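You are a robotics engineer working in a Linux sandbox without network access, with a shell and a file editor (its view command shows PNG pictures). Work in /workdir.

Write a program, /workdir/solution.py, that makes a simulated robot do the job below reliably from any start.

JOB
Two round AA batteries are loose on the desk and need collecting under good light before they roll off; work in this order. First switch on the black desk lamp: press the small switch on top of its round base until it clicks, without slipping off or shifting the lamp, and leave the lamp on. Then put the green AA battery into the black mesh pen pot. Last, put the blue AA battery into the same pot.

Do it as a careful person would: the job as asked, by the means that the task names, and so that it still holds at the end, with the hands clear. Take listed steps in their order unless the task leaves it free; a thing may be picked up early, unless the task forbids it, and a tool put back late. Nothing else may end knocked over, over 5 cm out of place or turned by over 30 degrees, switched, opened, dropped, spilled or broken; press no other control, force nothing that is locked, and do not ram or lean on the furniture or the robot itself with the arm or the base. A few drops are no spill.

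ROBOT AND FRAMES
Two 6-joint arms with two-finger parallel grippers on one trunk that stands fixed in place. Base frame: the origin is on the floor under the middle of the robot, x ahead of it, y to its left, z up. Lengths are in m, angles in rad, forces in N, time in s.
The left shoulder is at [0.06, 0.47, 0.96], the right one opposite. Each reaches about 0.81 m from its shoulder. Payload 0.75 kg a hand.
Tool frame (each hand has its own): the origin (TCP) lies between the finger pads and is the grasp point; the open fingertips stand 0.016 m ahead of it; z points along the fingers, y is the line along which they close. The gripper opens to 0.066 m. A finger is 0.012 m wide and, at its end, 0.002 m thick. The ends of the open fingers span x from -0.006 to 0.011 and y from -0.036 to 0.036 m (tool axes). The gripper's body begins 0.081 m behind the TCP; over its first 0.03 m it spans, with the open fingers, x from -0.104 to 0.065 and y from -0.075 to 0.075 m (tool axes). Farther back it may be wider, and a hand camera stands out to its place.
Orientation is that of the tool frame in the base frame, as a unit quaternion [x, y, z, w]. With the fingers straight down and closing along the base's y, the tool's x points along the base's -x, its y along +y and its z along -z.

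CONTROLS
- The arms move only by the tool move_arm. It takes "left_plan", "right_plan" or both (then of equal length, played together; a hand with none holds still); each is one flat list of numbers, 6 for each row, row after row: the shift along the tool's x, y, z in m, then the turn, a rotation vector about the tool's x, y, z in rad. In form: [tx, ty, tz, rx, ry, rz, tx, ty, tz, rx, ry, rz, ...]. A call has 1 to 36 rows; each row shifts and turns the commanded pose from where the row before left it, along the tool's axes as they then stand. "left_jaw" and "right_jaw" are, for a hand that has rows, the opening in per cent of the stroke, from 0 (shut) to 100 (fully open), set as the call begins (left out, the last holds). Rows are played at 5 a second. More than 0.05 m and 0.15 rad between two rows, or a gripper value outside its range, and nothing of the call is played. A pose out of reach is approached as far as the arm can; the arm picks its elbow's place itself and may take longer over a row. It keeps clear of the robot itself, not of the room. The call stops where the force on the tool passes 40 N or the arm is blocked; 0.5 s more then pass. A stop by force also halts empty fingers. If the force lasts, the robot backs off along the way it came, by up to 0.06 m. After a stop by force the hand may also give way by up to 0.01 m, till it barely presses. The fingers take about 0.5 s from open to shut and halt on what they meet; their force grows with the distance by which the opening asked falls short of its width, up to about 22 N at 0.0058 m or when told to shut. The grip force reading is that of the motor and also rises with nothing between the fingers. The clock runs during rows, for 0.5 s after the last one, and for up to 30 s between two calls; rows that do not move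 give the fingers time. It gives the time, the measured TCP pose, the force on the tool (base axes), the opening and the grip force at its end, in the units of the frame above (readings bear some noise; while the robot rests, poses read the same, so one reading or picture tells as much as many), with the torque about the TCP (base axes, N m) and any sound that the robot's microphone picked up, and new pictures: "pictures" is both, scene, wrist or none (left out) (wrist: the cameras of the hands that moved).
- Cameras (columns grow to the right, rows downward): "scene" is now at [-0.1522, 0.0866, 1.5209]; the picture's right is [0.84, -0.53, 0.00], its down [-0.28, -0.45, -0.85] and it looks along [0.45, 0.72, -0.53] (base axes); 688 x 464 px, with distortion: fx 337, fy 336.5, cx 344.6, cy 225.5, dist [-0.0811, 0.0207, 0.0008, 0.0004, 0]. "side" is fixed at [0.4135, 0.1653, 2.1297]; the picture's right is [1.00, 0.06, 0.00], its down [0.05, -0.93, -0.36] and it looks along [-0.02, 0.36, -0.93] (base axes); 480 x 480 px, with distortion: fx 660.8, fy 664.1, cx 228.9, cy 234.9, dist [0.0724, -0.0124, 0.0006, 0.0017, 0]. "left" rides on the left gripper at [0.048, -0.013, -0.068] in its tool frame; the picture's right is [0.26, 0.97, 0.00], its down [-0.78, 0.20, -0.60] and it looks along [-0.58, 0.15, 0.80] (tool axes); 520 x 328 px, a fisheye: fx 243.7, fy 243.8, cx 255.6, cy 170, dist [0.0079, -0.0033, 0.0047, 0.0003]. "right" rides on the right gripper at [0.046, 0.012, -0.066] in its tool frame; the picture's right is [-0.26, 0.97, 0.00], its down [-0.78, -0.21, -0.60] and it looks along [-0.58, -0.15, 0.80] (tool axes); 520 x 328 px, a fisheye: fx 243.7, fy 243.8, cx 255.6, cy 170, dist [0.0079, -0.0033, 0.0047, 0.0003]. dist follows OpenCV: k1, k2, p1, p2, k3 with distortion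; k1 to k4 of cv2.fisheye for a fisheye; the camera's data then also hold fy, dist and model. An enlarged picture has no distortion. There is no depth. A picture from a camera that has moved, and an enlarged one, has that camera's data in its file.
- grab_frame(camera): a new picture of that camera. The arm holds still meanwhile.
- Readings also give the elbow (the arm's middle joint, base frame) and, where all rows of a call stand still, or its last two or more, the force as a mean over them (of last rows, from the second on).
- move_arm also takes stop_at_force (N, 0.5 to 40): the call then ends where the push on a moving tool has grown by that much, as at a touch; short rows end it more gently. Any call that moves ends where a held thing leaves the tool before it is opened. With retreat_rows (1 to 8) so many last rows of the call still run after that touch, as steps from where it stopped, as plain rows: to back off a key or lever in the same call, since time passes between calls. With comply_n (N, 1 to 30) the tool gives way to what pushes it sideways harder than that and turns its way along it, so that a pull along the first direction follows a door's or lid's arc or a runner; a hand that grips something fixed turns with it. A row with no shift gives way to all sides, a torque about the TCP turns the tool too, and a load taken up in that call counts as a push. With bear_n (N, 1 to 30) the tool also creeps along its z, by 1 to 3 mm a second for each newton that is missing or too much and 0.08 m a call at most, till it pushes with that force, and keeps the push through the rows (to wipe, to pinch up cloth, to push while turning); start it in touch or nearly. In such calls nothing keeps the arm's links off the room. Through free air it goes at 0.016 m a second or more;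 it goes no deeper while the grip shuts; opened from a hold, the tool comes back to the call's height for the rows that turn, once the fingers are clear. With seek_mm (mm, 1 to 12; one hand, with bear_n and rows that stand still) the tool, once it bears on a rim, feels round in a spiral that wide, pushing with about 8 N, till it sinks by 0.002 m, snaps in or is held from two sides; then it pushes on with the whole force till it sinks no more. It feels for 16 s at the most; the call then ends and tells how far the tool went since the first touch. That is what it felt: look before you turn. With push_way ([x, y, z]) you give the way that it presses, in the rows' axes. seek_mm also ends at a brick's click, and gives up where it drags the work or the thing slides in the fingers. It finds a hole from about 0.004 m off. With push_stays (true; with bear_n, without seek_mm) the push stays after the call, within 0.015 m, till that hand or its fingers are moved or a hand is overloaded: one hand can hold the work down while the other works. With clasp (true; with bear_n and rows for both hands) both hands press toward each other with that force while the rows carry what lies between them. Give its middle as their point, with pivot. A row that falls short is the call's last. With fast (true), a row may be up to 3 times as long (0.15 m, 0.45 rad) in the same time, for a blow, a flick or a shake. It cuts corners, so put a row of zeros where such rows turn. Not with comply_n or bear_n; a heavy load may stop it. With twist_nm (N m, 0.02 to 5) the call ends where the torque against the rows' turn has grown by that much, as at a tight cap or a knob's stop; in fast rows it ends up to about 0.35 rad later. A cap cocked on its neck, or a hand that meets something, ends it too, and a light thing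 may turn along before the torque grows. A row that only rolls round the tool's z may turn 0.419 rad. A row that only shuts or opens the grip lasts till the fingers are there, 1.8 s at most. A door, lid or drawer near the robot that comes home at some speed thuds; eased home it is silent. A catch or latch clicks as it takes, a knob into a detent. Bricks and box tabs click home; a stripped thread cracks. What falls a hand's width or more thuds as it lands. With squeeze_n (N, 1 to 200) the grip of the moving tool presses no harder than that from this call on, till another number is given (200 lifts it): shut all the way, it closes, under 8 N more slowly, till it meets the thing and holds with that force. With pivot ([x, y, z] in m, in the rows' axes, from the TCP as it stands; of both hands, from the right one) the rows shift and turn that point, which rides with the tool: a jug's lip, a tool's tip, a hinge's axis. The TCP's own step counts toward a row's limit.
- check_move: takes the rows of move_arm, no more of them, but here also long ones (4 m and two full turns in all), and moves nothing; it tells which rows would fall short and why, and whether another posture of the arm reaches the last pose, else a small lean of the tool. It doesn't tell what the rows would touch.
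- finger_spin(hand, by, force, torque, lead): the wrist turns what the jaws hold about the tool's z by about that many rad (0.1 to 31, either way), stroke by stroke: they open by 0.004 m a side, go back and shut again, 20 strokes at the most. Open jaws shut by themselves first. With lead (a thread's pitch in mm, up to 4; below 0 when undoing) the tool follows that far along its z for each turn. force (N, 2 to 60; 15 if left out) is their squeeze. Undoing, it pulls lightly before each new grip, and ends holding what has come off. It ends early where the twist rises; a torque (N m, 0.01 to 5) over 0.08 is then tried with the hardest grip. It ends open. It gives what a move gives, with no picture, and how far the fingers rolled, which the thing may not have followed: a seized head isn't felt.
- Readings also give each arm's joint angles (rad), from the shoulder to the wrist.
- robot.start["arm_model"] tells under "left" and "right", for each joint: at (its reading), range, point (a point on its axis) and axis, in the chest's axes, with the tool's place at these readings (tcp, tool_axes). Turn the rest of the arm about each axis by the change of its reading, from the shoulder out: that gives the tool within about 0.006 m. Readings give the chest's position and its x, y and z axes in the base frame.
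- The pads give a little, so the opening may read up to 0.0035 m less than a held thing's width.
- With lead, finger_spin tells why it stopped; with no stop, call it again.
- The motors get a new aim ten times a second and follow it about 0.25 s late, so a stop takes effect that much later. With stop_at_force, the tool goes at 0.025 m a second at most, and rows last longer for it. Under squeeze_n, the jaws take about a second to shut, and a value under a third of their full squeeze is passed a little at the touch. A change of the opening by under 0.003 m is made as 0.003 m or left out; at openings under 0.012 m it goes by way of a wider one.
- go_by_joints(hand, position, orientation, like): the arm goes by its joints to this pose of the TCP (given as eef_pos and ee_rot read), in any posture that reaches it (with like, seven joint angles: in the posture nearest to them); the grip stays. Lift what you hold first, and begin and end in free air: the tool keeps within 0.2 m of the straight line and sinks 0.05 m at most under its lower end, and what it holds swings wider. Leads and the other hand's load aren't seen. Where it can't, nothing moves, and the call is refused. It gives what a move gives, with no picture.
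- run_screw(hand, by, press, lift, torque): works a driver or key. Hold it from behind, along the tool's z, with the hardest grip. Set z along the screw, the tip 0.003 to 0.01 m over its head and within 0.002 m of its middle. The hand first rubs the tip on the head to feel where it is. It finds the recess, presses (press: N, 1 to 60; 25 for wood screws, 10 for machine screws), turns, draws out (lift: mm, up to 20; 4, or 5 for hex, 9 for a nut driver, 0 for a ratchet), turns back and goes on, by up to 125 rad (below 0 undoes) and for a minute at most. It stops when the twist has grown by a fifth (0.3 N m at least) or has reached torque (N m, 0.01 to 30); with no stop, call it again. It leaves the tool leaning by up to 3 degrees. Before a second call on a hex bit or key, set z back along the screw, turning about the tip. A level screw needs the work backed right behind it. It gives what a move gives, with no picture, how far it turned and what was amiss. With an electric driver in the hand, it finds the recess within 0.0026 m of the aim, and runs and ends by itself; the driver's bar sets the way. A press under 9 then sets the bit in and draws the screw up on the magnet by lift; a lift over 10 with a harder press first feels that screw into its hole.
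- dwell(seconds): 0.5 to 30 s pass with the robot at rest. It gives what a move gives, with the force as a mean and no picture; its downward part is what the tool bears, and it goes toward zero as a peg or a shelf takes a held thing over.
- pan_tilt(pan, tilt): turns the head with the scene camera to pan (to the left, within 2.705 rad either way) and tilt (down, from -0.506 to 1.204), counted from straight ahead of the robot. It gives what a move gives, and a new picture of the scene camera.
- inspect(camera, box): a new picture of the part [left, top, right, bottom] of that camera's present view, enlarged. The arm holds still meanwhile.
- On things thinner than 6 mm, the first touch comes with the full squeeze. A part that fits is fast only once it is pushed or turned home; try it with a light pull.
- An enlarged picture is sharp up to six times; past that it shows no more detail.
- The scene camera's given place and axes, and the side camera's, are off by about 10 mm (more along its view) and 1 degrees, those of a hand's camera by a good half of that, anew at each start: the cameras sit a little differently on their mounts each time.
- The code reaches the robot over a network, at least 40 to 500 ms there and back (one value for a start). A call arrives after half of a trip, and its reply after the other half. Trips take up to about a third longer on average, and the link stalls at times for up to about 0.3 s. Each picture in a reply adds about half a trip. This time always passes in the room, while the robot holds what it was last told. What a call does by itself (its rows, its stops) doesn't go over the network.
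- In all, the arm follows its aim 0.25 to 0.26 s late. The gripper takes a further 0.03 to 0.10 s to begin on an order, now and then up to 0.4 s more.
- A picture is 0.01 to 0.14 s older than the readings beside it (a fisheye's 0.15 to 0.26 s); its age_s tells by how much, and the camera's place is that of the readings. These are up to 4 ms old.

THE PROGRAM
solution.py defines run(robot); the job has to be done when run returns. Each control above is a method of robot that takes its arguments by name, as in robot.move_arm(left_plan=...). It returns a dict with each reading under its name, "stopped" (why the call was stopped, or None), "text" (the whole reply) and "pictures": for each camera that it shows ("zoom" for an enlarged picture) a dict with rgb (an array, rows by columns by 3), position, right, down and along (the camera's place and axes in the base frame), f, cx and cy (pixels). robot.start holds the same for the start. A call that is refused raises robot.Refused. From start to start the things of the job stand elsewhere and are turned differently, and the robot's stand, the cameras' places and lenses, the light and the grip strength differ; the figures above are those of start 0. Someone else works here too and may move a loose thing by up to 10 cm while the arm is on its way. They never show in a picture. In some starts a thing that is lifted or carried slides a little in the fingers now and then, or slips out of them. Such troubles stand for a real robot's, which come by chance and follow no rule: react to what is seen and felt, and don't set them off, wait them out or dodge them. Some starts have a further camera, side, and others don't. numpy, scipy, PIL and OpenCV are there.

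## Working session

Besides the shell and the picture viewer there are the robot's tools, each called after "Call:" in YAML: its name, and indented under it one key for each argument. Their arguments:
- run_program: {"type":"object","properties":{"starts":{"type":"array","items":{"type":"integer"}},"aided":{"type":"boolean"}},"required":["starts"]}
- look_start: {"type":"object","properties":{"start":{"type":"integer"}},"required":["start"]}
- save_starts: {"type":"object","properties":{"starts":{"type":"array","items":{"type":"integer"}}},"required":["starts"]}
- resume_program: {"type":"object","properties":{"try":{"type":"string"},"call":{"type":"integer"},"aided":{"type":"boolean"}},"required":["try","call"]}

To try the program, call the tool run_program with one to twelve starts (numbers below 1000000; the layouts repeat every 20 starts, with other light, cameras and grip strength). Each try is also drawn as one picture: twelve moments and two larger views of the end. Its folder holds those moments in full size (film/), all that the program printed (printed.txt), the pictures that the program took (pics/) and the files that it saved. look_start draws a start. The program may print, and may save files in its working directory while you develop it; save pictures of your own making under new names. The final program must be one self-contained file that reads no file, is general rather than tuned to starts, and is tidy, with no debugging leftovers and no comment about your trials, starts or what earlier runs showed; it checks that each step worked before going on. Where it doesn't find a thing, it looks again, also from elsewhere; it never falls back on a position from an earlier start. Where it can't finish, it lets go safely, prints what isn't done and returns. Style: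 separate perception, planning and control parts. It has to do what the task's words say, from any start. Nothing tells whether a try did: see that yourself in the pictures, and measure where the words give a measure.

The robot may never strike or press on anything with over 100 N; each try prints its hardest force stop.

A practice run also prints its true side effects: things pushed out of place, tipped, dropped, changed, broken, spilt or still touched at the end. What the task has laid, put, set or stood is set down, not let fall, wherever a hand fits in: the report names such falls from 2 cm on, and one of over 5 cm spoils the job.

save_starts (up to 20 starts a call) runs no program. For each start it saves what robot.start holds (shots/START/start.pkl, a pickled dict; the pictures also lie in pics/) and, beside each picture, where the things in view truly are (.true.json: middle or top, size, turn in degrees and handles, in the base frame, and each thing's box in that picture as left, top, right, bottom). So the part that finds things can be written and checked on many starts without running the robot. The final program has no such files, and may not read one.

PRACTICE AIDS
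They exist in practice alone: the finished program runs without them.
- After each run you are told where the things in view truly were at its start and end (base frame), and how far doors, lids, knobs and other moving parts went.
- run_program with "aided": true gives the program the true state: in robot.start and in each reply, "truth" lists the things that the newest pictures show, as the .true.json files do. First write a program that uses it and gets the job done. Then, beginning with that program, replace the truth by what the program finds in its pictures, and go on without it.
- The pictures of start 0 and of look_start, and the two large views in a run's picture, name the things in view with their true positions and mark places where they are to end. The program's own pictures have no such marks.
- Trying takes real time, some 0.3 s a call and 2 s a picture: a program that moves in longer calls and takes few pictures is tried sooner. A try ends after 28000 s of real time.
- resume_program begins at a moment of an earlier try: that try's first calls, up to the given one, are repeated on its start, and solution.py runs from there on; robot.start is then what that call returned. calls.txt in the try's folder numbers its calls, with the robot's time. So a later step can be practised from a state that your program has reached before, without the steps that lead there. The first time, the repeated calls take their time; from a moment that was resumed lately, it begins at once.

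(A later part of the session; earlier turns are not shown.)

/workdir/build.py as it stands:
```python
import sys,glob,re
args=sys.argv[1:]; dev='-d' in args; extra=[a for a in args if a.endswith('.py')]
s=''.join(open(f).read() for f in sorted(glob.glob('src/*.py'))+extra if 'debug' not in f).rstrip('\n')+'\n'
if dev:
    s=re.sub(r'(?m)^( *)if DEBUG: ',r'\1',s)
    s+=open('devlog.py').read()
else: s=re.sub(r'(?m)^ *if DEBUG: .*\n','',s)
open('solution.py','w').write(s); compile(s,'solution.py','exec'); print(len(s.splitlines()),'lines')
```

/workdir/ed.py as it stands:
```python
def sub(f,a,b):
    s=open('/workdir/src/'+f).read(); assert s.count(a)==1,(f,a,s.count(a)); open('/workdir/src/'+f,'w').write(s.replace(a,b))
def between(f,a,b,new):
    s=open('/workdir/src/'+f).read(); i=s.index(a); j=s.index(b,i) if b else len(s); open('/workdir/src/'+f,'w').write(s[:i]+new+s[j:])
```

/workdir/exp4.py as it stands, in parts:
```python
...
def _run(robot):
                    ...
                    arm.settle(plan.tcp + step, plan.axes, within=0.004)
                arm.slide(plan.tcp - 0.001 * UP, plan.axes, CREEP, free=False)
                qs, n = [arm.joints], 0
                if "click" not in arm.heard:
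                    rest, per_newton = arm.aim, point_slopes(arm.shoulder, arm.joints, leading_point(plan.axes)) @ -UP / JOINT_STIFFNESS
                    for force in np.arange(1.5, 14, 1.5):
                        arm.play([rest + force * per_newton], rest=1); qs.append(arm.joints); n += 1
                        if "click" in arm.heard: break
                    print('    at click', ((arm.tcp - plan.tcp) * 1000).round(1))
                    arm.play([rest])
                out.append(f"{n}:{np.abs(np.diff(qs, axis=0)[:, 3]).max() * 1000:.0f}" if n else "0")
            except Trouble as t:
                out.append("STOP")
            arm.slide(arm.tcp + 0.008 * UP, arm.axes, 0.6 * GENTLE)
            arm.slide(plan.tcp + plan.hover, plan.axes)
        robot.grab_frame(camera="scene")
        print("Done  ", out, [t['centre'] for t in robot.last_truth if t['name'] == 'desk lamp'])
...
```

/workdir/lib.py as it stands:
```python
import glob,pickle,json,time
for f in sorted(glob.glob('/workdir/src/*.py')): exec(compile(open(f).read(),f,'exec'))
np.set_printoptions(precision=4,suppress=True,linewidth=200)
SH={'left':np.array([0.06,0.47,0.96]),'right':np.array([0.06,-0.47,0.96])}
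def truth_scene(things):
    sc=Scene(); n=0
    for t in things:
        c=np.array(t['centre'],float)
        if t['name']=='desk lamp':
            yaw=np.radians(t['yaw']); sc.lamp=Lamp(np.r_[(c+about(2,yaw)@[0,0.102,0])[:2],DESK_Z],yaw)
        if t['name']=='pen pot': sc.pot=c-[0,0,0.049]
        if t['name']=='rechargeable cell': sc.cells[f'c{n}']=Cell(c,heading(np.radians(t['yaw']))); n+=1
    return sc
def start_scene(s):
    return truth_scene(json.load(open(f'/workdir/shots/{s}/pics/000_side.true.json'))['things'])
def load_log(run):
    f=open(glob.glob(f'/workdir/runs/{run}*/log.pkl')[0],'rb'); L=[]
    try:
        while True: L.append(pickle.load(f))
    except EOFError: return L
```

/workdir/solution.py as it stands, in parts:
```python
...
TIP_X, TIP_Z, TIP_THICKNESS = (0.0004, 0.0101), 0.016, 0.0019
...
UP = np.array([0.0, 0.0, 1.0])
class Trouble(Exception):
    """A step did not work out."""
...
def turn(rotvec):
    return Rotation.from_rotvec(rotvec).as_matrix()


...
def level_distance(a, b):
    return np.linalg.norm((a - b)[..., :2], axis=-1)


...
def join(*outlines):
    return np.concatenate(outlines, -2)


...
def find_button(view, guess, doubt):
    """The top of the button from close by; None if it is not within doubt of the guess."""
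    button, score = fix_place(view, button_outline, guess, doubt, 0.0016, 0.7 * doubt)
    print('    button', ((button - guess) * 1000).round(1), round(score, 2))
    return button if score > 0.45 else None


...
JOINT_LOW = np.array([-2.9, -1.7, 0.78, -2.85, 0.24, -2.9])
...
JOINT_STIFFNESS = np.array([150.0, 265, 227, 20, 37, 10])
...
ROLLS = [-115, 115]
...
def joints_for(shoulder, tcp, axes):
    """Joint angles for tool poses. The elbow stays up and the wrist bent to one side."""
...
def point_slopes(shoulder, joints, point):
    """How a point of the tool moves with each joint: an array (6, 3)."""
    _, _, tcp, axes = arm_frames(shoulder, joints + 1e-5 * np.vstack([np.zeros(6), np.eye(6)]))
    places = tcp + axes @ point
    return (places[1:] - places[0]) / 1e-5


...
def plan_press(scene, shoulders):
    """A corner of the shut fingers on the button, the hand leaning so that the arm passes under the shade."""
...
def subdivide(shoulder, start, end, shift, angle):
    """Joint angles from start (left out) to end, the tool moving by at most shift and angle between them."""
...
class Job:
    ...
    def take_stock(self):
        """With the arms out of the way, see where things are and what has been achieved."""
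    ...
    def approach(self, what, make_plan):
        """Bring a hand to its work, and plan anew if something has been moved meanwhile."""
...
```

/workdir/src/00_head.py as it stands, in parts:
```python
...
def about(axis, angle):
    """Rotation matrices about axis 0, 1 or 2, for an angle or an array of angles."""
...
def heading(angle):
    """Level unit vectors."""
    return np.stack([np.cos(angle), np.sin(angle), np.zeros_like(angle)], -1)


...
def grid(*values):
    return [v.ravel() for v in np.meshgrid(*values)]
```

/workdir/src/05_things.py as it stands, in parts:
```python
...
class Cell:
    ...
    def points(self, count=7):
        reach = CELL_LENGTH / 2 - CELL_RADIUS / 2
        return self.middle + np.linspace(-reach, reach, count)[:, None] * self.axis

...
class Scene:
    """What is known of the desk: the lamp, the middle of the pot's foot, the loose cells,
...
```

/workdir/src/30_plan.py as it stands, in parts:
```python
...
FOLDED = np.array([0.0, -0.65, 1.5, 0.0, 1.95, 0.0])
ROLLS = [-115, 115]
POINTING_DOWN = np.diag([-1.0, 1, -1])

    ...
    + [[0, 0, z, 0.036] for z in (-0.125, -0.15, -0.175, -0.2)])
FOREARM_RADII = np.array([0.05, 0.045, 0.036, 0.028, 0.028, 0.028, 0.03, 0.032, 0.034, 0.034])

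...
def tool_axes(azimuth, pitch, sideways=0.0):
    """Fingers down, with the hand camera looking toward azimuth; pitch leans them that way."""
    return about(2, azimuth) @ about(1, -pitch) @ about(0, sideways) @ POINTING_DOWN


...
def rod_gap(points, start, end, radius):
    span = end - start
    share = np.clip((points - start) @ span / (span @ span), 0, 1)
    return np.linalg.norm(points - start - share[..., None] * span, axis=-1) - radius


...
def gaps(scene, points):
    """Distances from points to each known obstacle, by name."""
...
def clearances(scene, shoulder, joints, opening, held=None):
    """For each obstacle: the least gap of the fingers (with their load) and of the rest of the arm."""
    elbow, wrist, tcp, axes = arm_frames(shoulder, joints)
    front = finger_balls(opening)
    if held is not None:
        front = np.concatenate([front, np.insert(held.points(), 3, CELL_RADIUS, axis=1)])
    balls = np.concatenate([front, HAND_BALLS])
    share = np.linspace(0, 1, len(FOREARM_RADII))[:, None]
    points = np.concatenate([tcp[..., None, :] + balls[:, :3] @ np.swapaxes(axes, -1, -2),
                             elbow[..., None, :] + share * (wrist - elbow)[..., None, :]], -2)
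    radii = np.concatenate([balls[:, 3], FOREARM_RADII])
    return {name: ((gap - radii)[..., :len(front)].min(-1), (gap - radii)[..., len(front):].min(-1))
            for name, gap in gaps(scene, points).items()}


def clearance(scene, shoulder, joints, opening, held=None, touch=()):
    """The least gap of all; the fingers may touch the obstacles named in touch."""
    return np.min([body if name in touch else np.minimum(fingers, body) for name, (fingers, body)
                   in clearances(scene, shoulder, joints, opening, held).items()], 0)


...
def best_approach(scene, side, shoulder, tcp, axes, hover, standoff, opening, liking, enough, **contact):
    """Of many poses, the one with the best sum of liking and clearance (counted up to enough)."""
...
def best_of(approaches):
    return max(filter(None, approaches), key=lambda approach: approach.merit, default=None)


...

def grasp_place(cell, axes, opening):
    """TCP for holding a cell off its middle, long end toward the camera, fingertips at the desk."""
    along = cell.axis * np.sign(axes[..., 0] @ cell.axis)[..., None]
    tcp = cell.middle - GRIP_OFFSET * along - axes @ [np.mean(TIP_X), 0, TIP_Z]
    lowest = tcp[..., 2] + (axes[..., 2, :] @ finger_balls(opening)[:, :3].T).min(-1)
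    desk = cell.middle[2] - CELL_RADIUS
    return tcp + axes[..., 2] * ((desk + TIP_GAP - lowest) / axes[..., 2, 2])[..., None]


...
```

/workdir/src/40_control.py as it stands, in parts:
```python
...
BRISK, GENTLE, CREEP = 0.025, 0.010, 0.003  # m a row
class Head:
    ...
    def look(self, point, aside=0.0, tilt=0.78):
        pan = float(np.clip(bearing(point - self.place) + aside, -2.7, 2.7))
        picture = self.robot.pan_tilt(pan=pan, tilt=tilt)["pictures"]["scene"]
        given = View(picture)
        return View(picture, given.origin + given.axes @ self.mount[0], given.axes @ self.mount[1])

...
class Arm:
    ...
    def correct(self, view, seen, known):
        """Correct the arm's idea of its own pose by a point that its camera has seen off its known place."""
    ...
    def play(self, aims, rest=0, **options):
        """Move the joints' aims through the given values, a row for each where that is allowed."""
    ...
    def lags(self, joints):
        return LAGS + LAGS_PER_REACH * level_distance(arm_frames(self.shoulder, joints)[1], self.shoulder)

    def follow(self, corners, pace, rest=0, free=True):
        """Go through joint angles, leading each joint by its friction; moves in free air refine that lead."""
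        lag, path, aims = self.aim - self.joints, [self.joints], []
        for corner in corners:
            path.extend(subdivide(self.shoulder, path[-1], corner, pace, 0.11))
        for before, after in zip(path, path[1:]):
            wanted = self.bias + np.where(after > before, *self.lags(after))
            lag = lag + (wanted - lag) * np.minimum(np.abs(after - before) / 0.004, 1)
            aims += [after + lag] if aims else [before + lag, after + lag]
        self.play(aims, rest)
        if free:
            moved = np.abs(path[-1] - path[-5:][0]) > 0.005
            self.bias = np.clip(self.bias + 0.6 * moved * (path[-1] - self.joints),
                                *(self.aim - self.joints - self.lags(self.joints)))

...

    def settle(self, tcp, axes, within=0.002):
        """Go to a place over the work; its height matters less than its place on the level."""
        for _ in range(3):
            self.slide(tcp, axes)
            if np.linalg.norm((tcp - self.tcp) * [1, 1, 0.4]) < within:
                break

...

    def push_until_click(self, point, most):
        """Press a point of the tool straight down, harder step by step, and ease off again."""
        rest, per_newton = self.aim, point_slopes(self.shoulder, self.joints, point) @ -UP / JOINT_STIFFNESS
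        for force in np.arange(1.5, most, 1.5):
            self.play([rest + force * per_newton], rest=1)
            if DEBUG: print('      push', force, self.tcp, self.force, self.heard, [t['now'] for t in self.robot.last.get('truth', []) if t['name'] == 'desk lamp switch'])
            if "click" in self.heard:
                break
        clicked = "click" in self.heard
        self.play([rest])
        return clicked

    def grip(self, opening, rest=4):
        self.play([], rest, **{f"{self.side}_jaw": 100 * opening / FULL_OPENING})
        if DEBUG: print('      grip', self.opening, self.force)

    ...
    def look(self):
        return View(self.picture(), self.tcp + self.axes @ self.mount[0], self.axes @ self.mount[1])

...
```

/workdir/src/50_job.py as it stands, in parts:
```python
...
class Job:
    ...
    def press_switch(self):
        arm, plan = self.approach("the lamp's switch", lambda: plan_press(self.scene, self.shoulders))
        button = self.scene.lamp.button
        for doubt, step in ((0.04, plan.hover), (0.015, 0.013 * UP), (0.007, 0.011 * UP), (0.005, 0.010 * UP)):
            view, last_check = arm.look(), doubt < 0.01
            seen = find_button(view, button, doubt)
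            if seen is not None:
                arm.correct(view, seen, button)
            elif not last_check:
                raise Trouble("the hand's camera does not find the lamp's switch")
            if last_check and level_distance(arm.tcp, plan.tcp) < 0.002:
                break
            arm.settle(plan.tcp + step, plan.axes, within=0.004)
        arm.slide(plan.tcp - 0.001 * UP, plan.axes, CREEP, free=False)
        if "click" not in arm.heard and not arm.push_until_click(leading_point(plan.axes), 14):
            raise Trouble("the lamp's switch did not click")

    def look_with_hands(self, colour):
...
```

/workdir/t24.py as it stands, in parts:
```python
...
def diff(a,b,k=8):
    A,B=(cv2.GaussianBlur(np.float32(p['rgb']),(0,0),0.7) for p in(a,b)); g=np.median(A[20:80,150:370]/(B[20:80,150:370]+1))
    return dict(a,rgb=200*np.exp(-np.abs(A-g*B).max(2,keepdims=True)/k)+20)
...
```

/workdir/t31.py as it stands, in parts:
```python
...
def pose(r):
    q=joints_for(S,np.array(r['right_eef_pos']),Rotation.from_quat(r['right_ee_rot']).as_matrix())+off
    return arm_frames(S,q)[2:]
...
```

```bash
cd /workdir && python3 - <<'E'
from lib import *
for run in ('019_start69','021_start66','014_start62'):
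    L=load_log(run)
    for s in [i for i,(n,k,r) in enumerate(L) if r.get('stopped')]:
      print(run)
      for i in range(s-3,s+2):
        n,k,r=L[i]
        if n!='move_arm': continue
        side='right' if 'right_plan' in k else 'left'
        print('  ',i,len(k[side+'_plan'])//6,r[side+'_eef_pos'],r[side+'_joint angles'][4:],r[side+'_force'],r[side+'_grip_width'],r.get('heard') or '',(r['stopped'] or '')[:16],[(t['centre'],t.get('now')) for t in r.get('truth',[]) if 'switch' in t['name']])
E
grep "at click" runs/021_start72/debug.txt | tr '\n' ' ' | sed 's/at click//g; s/  */ /g'; echo; grep "at click" runs/021_start66/debug.txt | tr '\n' ' ' | sed 's/at click//g; s/  */ /g'; python3 -c "
from lib import *
for s in (6,26,46): print(start_scene(s).lamp)
print([t for t in load_log('015_start66')[0][2]['truth'] if t['name']=='desk lamp'])"
```

```text
019_start69
   289 5 [0.4588, -0.2403, 0.8099] [2.393, 0.614, 1.41] [-9.0, -1.4, 7.5] 0.0039   [([0.467, -0.228, 0.782], -0.0)]
   290 8 [0.4592, -0.2409, 0.7957] [2.438, 0.653, 1.344] [-6.7, -2.5, 8.0] 0.0039   [([0.467, -0.228, 0.782], 0.0002)]
   291 2 [0.4594, -0.2411, 0.7949] [2.438, 0.653, 1.34] [-8.2, -2.6, 7.1] 0.0039 click  [([0.467, -0.228, 0.781], 0.0008)]
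   292 1 [0.4605, -0.2415, 0.7948] [2.45, 0.656, 1.33] [-0.1, 0.8, 2.7] 0.0039  stopped in row 1 [([0.467, -0.229, 0.781], 0.0009)]
021_start66
   79 2 [0.4433, -0.1331, 0.7946] [-2.133, 0.368, -2.616] [-3.2, -4.2, 7.6] 0.0   [([0.469, -0.13, 0.782], -0.0)]
   80 2 [0.4431, -0.1328, 0.7937] [-2.142, 0.368, -2.602] [-2.2, -1.3, 5.8] 0.0   [([0.469, -0.13, 0.782], -0.0)]
   81 2 [0.4425, -0.132, 0.7935] [-2.154, 0.367, -2.595] [0.7, 1.2, 5.5] 0.0   [([0.469, -0.13, 0.782], 0.0001)]
   82 2 [0.4419, -0.1328, 0.7914] [-2.131, 0.363, -2.618] [0.1, 0.9, 2.8] 0.0 click stopped in row 2 [([0.468, -0.131, 0.781], 0.0012)]
   83 5 [0.4439, -0.1308, 0.8102] [-2.094, 0.356, -2.656] [10.2, 9.0, -12.1] 0.0   [([0.468, -0.131, 0.782], -0.0)]
014_start62
   68 3 [0.3427, 0.1994, 0.7908] [0.129, 0.464, 2.667] [-3.7, 1.7, -0.1] 0.0418   [([0.517, -0.177, 0.782], -0.0)]
   69 7 [0.3441, 0.1991, 0.7762] [0.161, 0.41, 2.634] [-4.8, 3.5, 23.6] 0.0411   [([0.517, -0.177, 0.782], -0.0)]
   71 4 [0.3459, 0.2001, 0.7762] [0.154, 0.405, 2.637] [-0.3, -1.1, 1.6] 0.0264  stopped in row 1 [([0.517, -0.177, 0.782], -0.0)]
   72 9 [0.3458, 0.2019, 0.8138] [0.117, 0.541, 2.672] [-1.4, -0.3, -10.0] 0.0268   [([0.517, -0.177, 0.782], -0.0)]
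014_start62
   140 3 [0.291, -0.0428, 0.7889] [0.307, 1.009, 1.777] [-9.9, 17.4, 1.8] 0.042   [([0.517, -0.177, 0.782], -0.0)]
   141 7 [0.2918, -0.0437, 0.7737] [0.323, 0.976, 1.751] [-5.8, 10.9, 14.3] 0.0429   [([0.517, -0.177, 0.782], -0.0)]
   143 4 [0.2906, -0.0423, 0.7737] [0.326, 0.983, 1.752] [-1.2, 2.1, 3.2] 0.0348  stopped in row 1 [([0.517, -0.177, 0.782], -0.0)]
   144 10 [0.2905, -0.0427, 0.8158] [0.311, 1.058, 1.785] [7.8, -14.0, -7.4] 0.0354   [([0.517, -0.177, 0.782], -0.0)]
 [-1.1 0.5 -1.1] [-1.6 0.4 -2.6] [-0.5 1.4 -2.7] [-0.2 0.5 -1.9] [-0. 1.3 -2.9] [ 0.1 0.1 -3.3] [ 1.9 -0.7 -2.8] [-0.6 1.6 -3.2] [-1.3 0.5 -2.3] [ 0. 0.1 -2.2] [-0.1 0. -2. ] [-0.4 -0.2 -3.2] [ 0.1 1.4 -0.9] [ 0.9 0.3 -1.7] [-0. 1.6 -1.5] [ 0.2 1.2 -1.4] [ 1.6 1.1 -1.7] [ 1.8 1.2 -1.2] [1.6 2.4 0.7] 
 [-1. 0.5 -1.4] [-1.3 -0.3 -2.2] [-3.5 -1.3 -4.3] [-2.5 -0.3 -4.6] [-1.3 1.2 -4.7] [-1.7 0.4 -4.5] [ 0. -1.2 -3.7] [-2. -1.5 -4.8] [-2.4 0.2 -4.8] [-2.1 -1.8 -5.9] [-0.4 0.3 -6.3] [-0.6 1.1 -1.5] [-1.3 0.1 -4. ] [-1.6 0.2 -2.8] [-0.1 0.6 -0.8] [0. 2.5 0.5] [-2.3 0.4 -4.2] Lamp(foot=array([ 0.4214, -0.1011,  0.76  ]), yaw=np.float64(0.03490658503988659))
Lamp(foot=array([ 0.4267, -0.1001,  0.76  ]), yaw=np.float64(0.05235987755982989))Traceback (most recent call last):
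  File "<string>", line 3, in <module>
    for s in (6,26,46): print(start_scene(s).lamp)
                              ~~~~~~~~~~~^^^
  File "/workdir/lib.py", line 15, in start_scene
    return truth_scene(json.load(open(f'/workdir/shots/{s}/pics/000_side.true.json'))['things'])
                                 ~~~~^^^^^^^^^^^^^^^^^^^^^^^^^^^^^^^^^^^^^^^^^^^^^^^
FileNotFoundError: [Errno 2] No such file or directory: '/workdir/shots/46/pics/000_side.true.json'
```

```bash
cd /workdir && python3 - <<'E'
from ed import *
between('40_control.py','    def follow(self','    def settle(self','''    def lead(self, path, lag):
        """Aims for going along a path of joint angles, each joint led by its friction."""
        aims = []
        for before, after in zip(path, path[1:]):
            wanted = self.bias + np.where(after > before, *self.lags(after))
            lag = lag + (wanted - lag) * np.minimum(np.abs(after - before) / 0.004, 1)
            aims += [after + lag] if aims else [before + lag, after + lag]
        return aims

    def follow(self, corners, pace, rest=0, free=True):
        """Go through joint angles; moves in free air refine the joints' lead."""
        path = [self.joints]
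        for corner in corners:
            path.extend(subdivide(self.shoulder, path[-1], corner, pace, 0.11))
        self.play(self.lead(path, self.aim - self.joints), rest)
        if free:
            moved = np.abs(path[-1] - path[-5:][0]) > 0.005
            self.bias = np.clip(self.bias + 0.6 * moved * (path[-1] - self.joints),
                                *(self.aim - self.joints - self.lags(self.joints)))

    def line_to(self, tcp, axes, pace):
        """Joint angles along the straight line from here to a pose."""
        shares = np.linspace(0, 1, int(np.linalg.norm(tcp - self.tcp) / pace) + 2)[:, None]
        rotvec = Rotation.from_matrix(self.axes.T @ axes).as_rotvec()
        path = joints_for(self.shoulder, self.tcp + shares * (tcp - self.tcp), self.axes @ turn(shares * rotvec))
        if np.abs(np.diff(path, axis=0)).max() > 2:
            raise Trouble(f"the {self.side} wrist cannot turn that far")
        return path

    def slide(self, tcp, axes, pace=GENTLE, rest=2, free=True):
        self.follow(self.line_to(tcp, axes, pace)[1:], 1.5 * pace, rest, free)
        if DEBUG: print('      slide', self.robot.count, ((self.tcp - tcp) * 1000).round(1), 'bias', (self.bias * 1000).round(), self.force, self.heard)

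''')
between('40_control.py','    def push_until_click','    def grip(self','''    def press(self, tcp, axes, point, force):
        """Lower the tool to tcp, press a point of it straight down and rise again; tells if that clicked."""
        path = self.line_to(tcp, axes, CREEP)
        down = self.lead(path, self.aim - self.joints)
        push = force * point_slopes(self.shoulder, path[-1], point) @ -UP / JOINT_STIFFNESS
        self.play(down + [down[-1] + share * push for share in (0.3, 0.6, 0.85, 1, 1, 0.3)]
                  + self.lead(path[::-1], down[-1] - path[-1]))
        if DEBUG: print('      press', force, ((self.tcp - tcp) * 1000).round(1), self.force, self.heard)
        return "click" in self.heard

''')
E
cat > exp4.py <<'E'


def leading_point(axes):
    down = np.clip(-axes[..., 2, :] / 0.3, -1, 1)
    return [0.003, 0, TIP_Z] + down * [0.005, TIP_THICKNESS, 0]


def _run(robot):
    job = Job(robot)
    job.take_stock()
    JOINT_LOW[4] = 0.36
    for rolls in ([70], [-100]):
        ROLLS[:] = rolls
        arm, plan = job.approach("the lamp's switch", lambda: plan_press(job.scene, job.shoulders))
        print("Done variant", rolls, joints_for(arm.shoulder, plan.tcp, plan.axes).round(2), 'up', plan.axes[2].round(2), [t['centre'] for t in robot.last_truth if t['name'] == 'desk lamp'])
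        out, button = [], job.scene.lamp.button
        for i in range(40):
            try:
                if i % 8 == 0:
                    for doubt, step in ((0.04, plan.hover), (0.015, 0.013 * UP), (0.007, 0.011 * UP))[(i > 0):]:
                        view = arm.look()
                        seen = find_button(view, button, doubt)
                        if seen is not None:
                            arm.correct(view, seen, button)
                        if doubt < 0.01 and level_distance(arm.tcp, plan.tcp) < 0.002:
                            break
                        arm.settle(plan.tcp + step, plan.axes, within=0.004)
                else:
                    arm.settle(plan.tcp + 0.012 * UP, plan.axes, within=0.003)
                out.append("c" if arm.press(plan.tcp - 0.001 * UP, plan.axes, leading_point(plan.axes), 6) else "-")
            except Trouble as t:
                out.append("STOP")
                arm.slide(arm.tcp + 0.008 * UP, arm.axes, 0.6 * GENTLE)
            arm.slide(plan.tcp + plan.hover, plan.axes)
        robot.grab_frame(camera="scene")
        print("Done  ", "".join(out), [t['centre'] for t in robot.last_truth if t['name'] == 'desk lamp'])
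        job.take_stock()
E
python3 build.py -d && cat exp4.py >> solution.py
```

```text
1456 lines
```

Call:
run_program:
  starts: [72,69,66]
  aided: true

```text
start 72: the program ran to its end; ended at 752 s after 334 calls; force stops 0; side effects: none; picture: runs/022_start72/film.png
truly, at the start (base frame, m): desk lamp switch middle [0.467, -0.177, 0.782], slid to -0.0 (shut 0.0, open 0.002); rechargeable cell middle [0.422, 0.126, 0.767], turned -47.0 degrees; pen pot middle [0.514, 0.036, 0.809], turned 157.0 degrees; rechargeable cell middle [0.3, -0.161, 0.767], turned 123.0 degrees; desk lamp middle [0.42, -0.249, 0.988], turned 0.0 degrees
truly, at the end (base frame, m): desk lamp switch middle [0.467, -0.18, 0.782], slid to -0.0 (shut 0.0, open 0.002); rechargeable cell middle [0.422, 0.126, 0.767], turned -47.0 degrees; pen pot middle [0.514, 0.036, 0.809], turned 157.0 degrees; rechargeable cell middle [0.3, -0.161, 0.767], turned 123.0 degrees
truly, parts that move: desk lamp switch slides from 0 (shut) to 2 (open) mm: -0 at the start, -0 to -0 on the way, -0 at the end; fn key slides from 0 (shut) to 4 (open) mm: -0 at the start, -0 to -0 on the way, -0 at the end; right control key slides from 0 (shut) to 4 (open) mm: -0 at the start, -0 to -0 on the way, -0 at the end; menu key slides from 0 (shut) to 4 (open) mm: -0 at the start, -0 to -0 on the way, -0 at the end; left key slides from 0 (shut) to 4 (open) mm: -0 at the start, -0 to -0 on the way, -0 at the end; down key slides from 0 (shut) to 4 (open) mm: -0 at the start, -0 to -0 on the way, -0 at the end; right key slides from 0 (shut) to 4 (open) mm: -0 at the start, -0 to -0 on the way, -0 at the end; space key slides from 0 (shut) to 4 (open) mm: -0 at the start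, -0 to -0 on the way, -0 at the end
Done variant [70] [ 0.51  0.52  2.12  2.51  0.42 -1.54] up [-0.26  0.72 -0.64] [[0.42, -0.249, 0.988]]
Done   cccccccccccccccccccccccccccccccccccccccc [[0.42, -0.249, 0.988]]
Done variant [-100] [0.51 0.53 2.13 2.45 0.44 1.8 ] up [ 0.13 -0.75 -0.64] [[0.42, -0.249, 0.988]]
Done   cccccccccccccccccccccccccccccccccccccccc [[0.419, -0.252, 0.988]]

start 69: the program ran to its end; ended at 765 s after 335 calls; force stops 0; side effects: none; picture: runs/022_start69/film.png
truly, at the start (base frame, m): desk lamp switch middle [0.467, -0.227, 0.782], slid to -0.0 (shut 0.0, open 0.002); rechargeable cell middle [0.258, -0.002, 0.767], turned 153.0 degrees; pen pot middle [0.488, 0.041, 0.809], turned -140.0 degrees; rechargeable cell middle [0.326, 0.043, 0.767], turned -148.0 degrees; desk lamp middle [0.42, -0.299, 0.988], turned 0.0 degrees; notebook middle [0.56, 0.19, 0.766], turned -2.0 degrees; sponge middle [0.55, 0.34, 0.776]; water bowl middle [0.66, 0.003, 0.786], turned -90.0 degrees
truly, at the end (base frame, m): desk lamp switch middle [0.463, -0.231, 0.782], slid to -0.0 (shut 0.0, open 0.002); rechargeable cell middle [0.258, -0.002, 0.767], turned 153.0 degrees; pen pot middle [0.488, 0.041, 0.809], turned -140.0 degrees; rechargeable cell middle [0.326, 0.043, 0.767], turned -148.0 degrees
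truly, parts that move: desk lamp switch slides from 0 (shut) to 2 (open) mm: -0 at the start, -0 to -0 on the way, -0 at the end; menu key slides from 0 (shut) to 4 (open) mm: -0 at the start, -0 to -0 on the way, -0 at the end; fn key slides from 0 (shut) to 4 (open) mm: -0 at the start, -0 to -0 on the way, -0 at the end; right control key slides from 0 (shut) to 4 (open) mm: -0 at the start, -0 to -0 on the way, -0 at the end; space key slides from 0 (shut) to 4 (open) mm: -0 at the start, -0 to -0 on the way, -0 at the end; left key slides from 0 (shut) to 4 (open) mm: -0 at the start, -0 to -0 on the way, -0 at the end; down key slides from 0 (shut) to 4 (open) mm: -0 at the start, -0 to -0 on the way, -0 at the end; right key slides from 0 (shut) to 4 (open) mm: -0 at the start, -0 to -0 on the way, -0 at the end
Done variant [70] [ 0.45  0.47  2.25  2.79  0.46 -1.74] up [-0.26  0.72 -0.64] [[0.42, -0.299, 0.988]]
Done   cccccccccccccccccccccccccccccccccccccccc [[0.42, -0.299, 0.988]]
Done variant [-100] [0.39 0.49 2.23 2.41 0.51 1.77] up [ 0.13 -0.75 -0.64] [[0.42, -0.299, 0.988]]
Done   cccccccccccccccccccccccccccccccccccccccc [[0.415, -0.302, 0.988]]

start 66: the program crashed; ended at 416 s after 187 calls; force stops 0; side effects: none; picture: runs/022_start66/film.png
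truly, at the start (base frame, m): desk lamp switch middle [0.47, -0.129, 0.782], slid to -0.0 (shut 0.0, open 0.002); rechargeable cell middle [0.298, 0.061, 0.767], turned 146.0 degrees; pen pot middle [0.527, 0.088, 0.809], turned -156.0 degrees; rechargeable cell middle [0.27, -0.075, 0.767], turned 54.0 degrees; desk lamp middle [0.427, -0.203, 0.988], turned 3.0 degrees; notebook middle [0.56, 0.29, 0.766], turned -2.0 degrees; water bowl middle [0.66, 0.103, 0.786], turned -90.0 degrees
truly, at the end (base frame, m): desk lamp switch middle [0.47, -0.13, 0.782], slid to -0.0 (shut 0.0, open 0.002); rechargeable cell middle [0.298, 0.061, 0.767], turned 146.0 degrees; pen pot middle [0.527, 0.088, 0.809], turned -156.0 degrees; rechargeable cell middle [0.27, -0.075, 0.767], turned 54.0 degrees; desk lamp middle [0.427, -0.204, 0.988], turned 3.0 degrees
truly, parts that move: desk lamp switch slides from 0 (shut) to 2 (open) mm: -0 at the start, -0 to -0 on the way, -0 at the end; fn key slides from 0 (shut) to 4 (open) mm: -0 at the start, -0 to -0 on the way, -0 at the end; menu key slides from 0 (shut) to 4 (open) mm: -0 at the start, -0 to -0 on the way, -0 at the end; right control key slides from 0 (shut) to 4 (open) mm: -0 at the start, -0 to -0 on the way, -0 at the end; left key slides from 0 (shut) to 4 (open) mm: -0 at the start, -0 to -0 on the way, -0 at the end; down key slides from 0 (shut) to 4 (open) mm: -0 at the start, -0 to -0 on the way, -0 at the end; space key slides from 0 (shut) to 4 (open) mm: -0 at the start, -0 to -0 on the way, -0 at the end; right key slides from 0 (shut) to 4 (open) mm: -0 at the start, -0 to -0 on the way, -0 at the end
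Traceback (most recent call last):
  File "solution.py", line 1455, in run
    _run(Logged(robot))
    ~~~~^^^^^^^^^^^^^^^
  File "solution.py", line 1470, in _run
    arm, plan = job.approach("the lamp's switch", lambda: plan_press(job.scene, job.shoulders))
                ~~~~~~~~~~~~^^^^^^^^^^^^^^^^^^^^^^^^^^^^^^^^^^^^^^^^^^^^^^^^^^^^^^^^^^^^^^^^^^^
  File "solution.py", line 1268, in approach
    arm.go_to(self.scene, plan)
    ~~~~~~~~~^^^^^^^^^^^^^^^^^^
  File "solution.py", line 1051, in go_to
    self.travel(scene, joints_for(self.shoulder, approach.tcp + approach.standoff, approach.axes))
    ~~~~~~~~~~~^^^^^^^^^^^^^^^^^^^^^^^^^^^^^^^^^^^^^^^^^^^^^^^^^^^^^^^^^^^^^^^^^^^^^^^^^^^^^^^^^^^
  File "solution.py", line 1045, in travel
    self.follow(plan_path(scene, self.shoulder, self.joints, goal, self.opening, self.held), BRISK, rest=3)
    ~~~~~~~~~~~^^^^^^^^^^^^^^^^^^^^^^^^^^^^^^^^^^^^^^^^^^^^^^^^^^^^^^^^^^^^^^^^^^^^^^^^^^^^^^^^^^^^^^^^^^^^
  File "solution.py", line 1015, in follow
    self.play(self.lead(path, self.aim - self.joints), rest)
    ~~~~~~~~~^^^^^^^^^^^^^^^^^^^^^^^^^^^^^^^^^^^^^^^^^^^^^^^
  File "solution.py", line 996, in play
    raise Trouble(f"the {self.side} arm was stopped: {reply['stopped'] or 'out of reach'}")
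<run_path>.Trouble: the right arm was stopped: out of reach
```

```bash
cd /workdir && grep -E "APPROACH|Done|travel" runs/022_start66/debug.txt | cut -c1-200; python3 - <<'E'
from lib import *
L=load_log('022_start66')
for n,k,r in L[-2:]:
    if n=='move_arm': print(len(k['right_plan'])//6,r['right_joint angles'],[l for l in r['text'].split('\n') if 'reach' in l or 'short' in l])
print(L[0][2]['arm_model']['right']['range'])
side='right'; r=L[0][2]; p=np.array(r[side+'_eef_pos']); A=Rotation.from_quat(r[side+'_ee_rot']).as_matrix()
for i,(n,k,r) in enumerate(L):
    if n!='move_arm' or side+'_plan' not in k: continue
    for j,row in enumerate(np.array(k[side+'_plan']).reshape(-1,6)):
        p=p+A@row[:3]; A=A@turn(row[3:])
        if i>=len(L)-2 and j%3==0: print(i,j,joints_for(SH[side],p,A).round(2))
E
```

```text
APPROACH the lamp's switch right [ 0.82  0.58  1.98 -2.13  0.42 -2.57] 0.0 0.007
      travel 23 [ 0.4  0.6 -3.3] bias [  0.  -6.   0. -12.   2.   7.]
Done variant [70] [ 0.82  0.58  1.98 -2.13  0.42 -2.57] up [-0.26  0.72 -0.64] [[0.427, -0.203, 0.988]]
Done   cccccccccccccccccccccccccccccccccccccccc [[0.427, -0.204, 0.988]]
      travel 177 [ 4.4  1.2 -3.3] bias [-24.  -9.  -8.  14.   5.  -7.]
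APPROACH the lamp's switch right [0.56 0.59 1.98 2.19 0.41 2.01] 0.0 0.02
36 [0.267, -0.136, 0.0, 2.787, 1.272, 1.857, 1.442] ["right hand out of reach, approached as far as the arm can: row 30 (row 30: the arm would meet the robot's body; short by 0.005 m and 0.07 rad)"]
[[-3.05433, 3.05433], [-1.81514, 1.22173], [0.0, 0.0], [0.03491, 3.10669], [-3.05433, 3.05433], [-1.8326, 2.19911], [-3.05433, 3.05433]]
187 0 [ 0.14 -0.64  1.54 -0.08  1.9   0.06]
187 3 [ 0.13 -0.6   1.67  0.1   1.91  0.23]
187 6 [ 0.14 -0.56  1.8   0.28  1.93  0.4 ]
187 9 [ 0.15 -0.53  1.93  0.45  1.95  0.58]
187 12 [ 0.17 -0.49  2.06  0.62  1.97  0.76]
187 15 [ 0.19 -0.45  2.18  0.78  1.99  0.94]
187 18 [ 0.21 -0.41  2.31  0.95  2.02  1.12]
187 21 [ 0.23 -0.33  2.45  1.05  1.96  1.22]
187 24 [ 0.25 -0.25  2.6   1.14  1.92  1.31]
187 27 [ 0.27 -0.16  2.74  1.24  1.87  1.41]
187 30 [ 0.3  -0.08  2.79  1.34  1.75  1.51]
187 33 [ 0.33 -0.02  2.69  1.46  1.49  1.63]
```

```bash
cd /workdir && python3 - <<'E'
from ed import *
between('30_plan.py','def leading_point','def grasp_place','''def leading_point(axes):
    """Where the shut fingertips meet the button, in the tool frame: near their lowest corner."""
    return [0.008, 0, TIP_Z] - np.sign(axes[..., 2, 1:2]) * [0, TIP_THICKNESS, 0]


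def plan_press(scene, shoulders):
    """A corner of the shut fingers on the button, the hand leaning so that the arm passes under the shade."""
    azimuth, lean, roll = map(np.radians, grid(np.arange(0, 360, 2.5), np.arange(30, 51, 2.5), [-72, 72]))
    axes = tool_axes(azimuth, lean) @ about(2, roll)
    tcp = scene.lamp.button - np.einsum("nij,nj->ni", axes, leading_point(axes))
    hover, standoff = 0.027 * UP - 0.008 * axes[..., 0], 0.06 * UP - 0.075 * heading(azimuth)
    return best_of(best_approach(scene, side, shoulder, tcp, axes, hover, standoff, 0.0, -0.01 * lean, 0.035,
                                 touch=("desk", "foot")) for side, shoulder in shoulders.items())


''')
sub('30_plan.py','ROLLS = [-115, 115]\n','')
sub('30_plan.py','''    return {name: ((gap - radii)[..., :len(front)].min(-1), (gap - radii)[..., len(front):].min(-1))
            for name, gap in gaps(scene, points).items()}
''','''    found = {name: gap - radii for name, gap in gaps(scene, points).items()}
    found["shoulder"] = rod_gap(points[..., :len(balls), :], shoulder - 0.13 * UP, shoulder, SHOULDER_RADIUS) - balls[:, 3]
    return {name: (gap[..., :len(front)].min(-1), gap[..., len(front):].min(-1)) for name, gap in found.items()}
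''')
sub('30_plan.py','FOREARM_RADII = ','SHOULDER_RADIUS = 0.08\nFOREARM_RADII = ')
sub('50_job.py','''        arm.slide(plan.tcp - 0.001 * UP, plan.axes, CREEP, free=False)
        if "click" not in arm.heard and not arm.push_until_click(leading_point(plan.axes), 14):
            raise Trouble("the lamp's switch did not click")
''','''        force = min(6 + 2 * len(self.scene.tried), 14)
        if not arm.press(plan.tcp - 0.001 * UP, plan.axes, leading_point(plan.axes), force):
            raise Trouble("the lamp's switch did not click")
''')
E
cat > t29.py <<'E'
from lib import *
print(clearances(Scene(),SH['right'],np.array([[0.3,-0.08,2.79,1.34,1.75,1.51],[0.27,-0.16,2.74,1.24,1.87,1.41],[0.25,-0.25,2.6,1.14,1.92,1.31],FOLDED]),0.0)['shoulder'])
for s in (0,1,6,7,9,10,16):
  for dy in (0,4,-4):
    sc=start_scene(s); sc.lamp.yaw+=np.radians(dy); t=time.time()
    p=plan_press(sc,SH); t=time.time()-t
    way=p.tcp+np.array([0*p.hover,p.hover/2,p.hover,(p.hover+p.standoff)/2,p.standoff])
    q=joints_for(SH[p.side],way,p.axes[None]); g=clearance(sc,SH[p.side],q,0.0,touch=('desk','foot'))
    print(s,dy,f"{p.side[0]} {q[0].round(2)} j5 {q[:,4].round(2)} j4 {q[:,3].round(1)} gap {(g*1000).round()} up {p.axes[2].round(2)} {t:.1f}")
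E
python3 t29.py
```

```text
(array([0.0831, 0.0733, 0.0797, 0.2276]), array([-0.028 , -0.0258,  0.0079,  0.2509]))
0 0 l [-0.06  1.04  0.98  0.9   1.23 -0.6 ] j5 [1.23 1.25 1.28 1.33 1.39] j4 [0.9 0.9 0.9 0.9 0.8] gap [26. 31. 34. 47. 65.] up [-0.23  0.7  -0.68] 0.2
0 4 l [-0.05  1.06  0.93  0.88  1.27 -0.6 ] j5 [1.27 1.29 1.32 1.38 1.44] j4 [0.9 0.9 0.9 0.8 0.8] gap [25. 29. 32. 46. 67.] up [-0.23  0.7  -0.68] 0.2
0 -4 l [-0.06  1.01  1.03  0.91  1.18 -0.6 ] j5 [1.18 1.21 1.23 1.28 1.34] j4 [0.9 0.9 0.9 0.9 0.9] gap [26. 33. 36. 47. 63.] up [-0.23  0.7  -0.68] 0.2
1 0 r [ 0.47  0.59  1.92  2.2   0.29 -1.18] j5 [0.29 0.27 0.26 0.29 0.31] j4 [2.2 2.1 1.9 2.  2. ] gap [26. 33. 26. 34. 44.] up [-0.23  0.7  -0.68] 0.2
1 4 r [ 0.47  0.6   1.9   2.18  0.28 -1.16] j5 [0.28 0.26 0.25 0.28 0.31] j4 [2.2 2.  1.9 2.  2. ] gap [26. 35. 35. 42. 53.] up [-0.23  0.7  -0.68] 0.2
1 -4 r [ 0.51  0.58  1.98  2.77  0.31 -1.62] j5 [0.31 0.27 0.24 0.28 0.3 ] j4 [2.8 2.7 2.6 2.6 2.7] gap [22. 35. 31. 41. 54.] up [-0.24  0.73 -0.64] 0.2
6 0 r [ 0.73  0.57  2.01 -2.75  0.33 -2.15] j5 [0.33 0.29 0.26 0.29 0.31] j4 [-2.7 -2.7 -2.7 -2.7 -2.6] gap [19. 25. 28. 43. 65.] up [-0.24  0.73 -0.64] 0.2
6 4 r [ 0.64  0.58  1.99  2.77  0.32 -1.63] j5 [0.32 0.28 0.25 0.28 0.3 ] j4 [2.8 2.7 2.6 2.6 2.7] gap [22. 35. 36. 47. 59.] up [-0.24  0.73 -0.64] 0.2
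6 -4 r [ 0.73  0.56  2.03 -2.76  0.34 -2.14] j5 [0.34 0.3  0.26 0.3  0.32] j4 [-2.8 -2.7 -2.7 -2.7 -2.6] gap [22. 29. 33. 45. 63.] up [-0.24  0.73 -0.64] 0.2
7 0 r [ 0.55  0.52  2.13  2.75  0.4  -1.65] j5 [0.4  0.36 0.32 0.35 0.37] j4 [2.8 2.7 2.6 2.6 2.6] gap [22. 27. 24. 34. 49.] up [-0.24  0.73 -0.64] 0.2
7 4 r [ 0.56  0.51  2.1   2.69  0.32 -1.58] j5 [0.32 0.28 0.25 0.28 0.29] j4 [2.7 2.6 2.5 2.5 2.5] gap [26. 32. 30. 41. 55.] up [-0.23  0.7  -0.68] 0.2
7 -4 r [ 0.67  0.51  2.15 -2.77  0.41 -2.1 ] j5 [0.41 0.37 0.33 0.36 0.37] j4 [-2.8 -2.8 -2.7 -2.7 -2.6] gap [20. 26. 29. 44. 66.] up [-0.24  0.73 -0.64] 0.2
9 0 r [ 0.46  0.46  2.22  2.75  0.38 -1.65] j5 [0.38 0.34 0.3  0.32 0.33] j4 [2.8 2.7 2.6 2.6 2.5] gap [26. 31. 29. 40. 55.] up [-0.23  0.7  -0.68] 0.3
9 4 r [ 0.45  0.47  2.2   2.63  0.38 -1.58] j5 [0.38 0.35 0.31 0.34 0.35] j4 [2.6 2.5 2.4 2.4 2.4] gap [25. 29. 32. 45. 60.] up [-0.23  0.7  -0.68] 0.3
9 -4 r [ 0.45  0.47  2.25  2.79  0.47 -1.7 ] j5 [0.47 0.42 0.38 0.41 0.41] j4 [2.8 2.7 2.7 2.7 2.6] gap [22. 25. 23. 33. 49.] up [-0.24  0.73 -0.64] 0.3
10 0 r [ 0.74  0.57  2.02 -2.73  0.33 -2.17] j5 [0.33 0.3  0.26 0.29 0.32] j4 [-2.7 -2.7 -2.7 -2.6 -2.6] gap [21. 27. 30. 44. 66.] up [-0.24  0.73 -0.64] 0.2
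10 4 r [ 0.65  0.57  2.    2.8   0.31 -1.64] j5 [0.31 0.28 0.25 0.28 0.3 ] j4 [2.8 2.7 2.6 2.7 2.7] gap [22. 35. 32. 41. 54.] up [-0.24  0.73 -0.64] 0.2
10 -4 r [ 0.76  0.56  2.03 -2.6   0.35 -2.24] j5 [0.35 0.32 0.28 0.32 0.34] j4 [-2.6 -2.6 -2.5 -2.5 -2.4] gap [22. 29. 31. 45. 62.] up [-0.24  0.73 -0.64] 0.2
16 0 r [ 0.85  0.64  1.86 -2.23  0.31 -2.56] j5 [0.31 0.29 0.27 0.31 0.35] j4 [-2.2 -2.2 -2.1 -2.1 -2.1] gap [19. 24. 27. 43. 64.] up [-0.24  0.73 -0.64] 0.3
16 4 r [0.68 0.65 1.83 2.12 0.33 2.64] j5 [0.33 0.31 0.29 0.33 0.37] j4 [2.1 2.  2.  2.  2. ] gap [25. 23. 25. 30. 38.] up [-0.24 -0.73 -0.64] 0.3
16 -4 r [ 0.85  0.63  1.87 -2.26  0.32 -2.53] j5 [0.32 0.29 0.27 0.31 0.35] j4 [-2.3 -2.2 -2.1 -2.1 -2.1] gap [22. 29. 31. 45. 62.] up [-0.24  0.73 -0.64] 0.3
```

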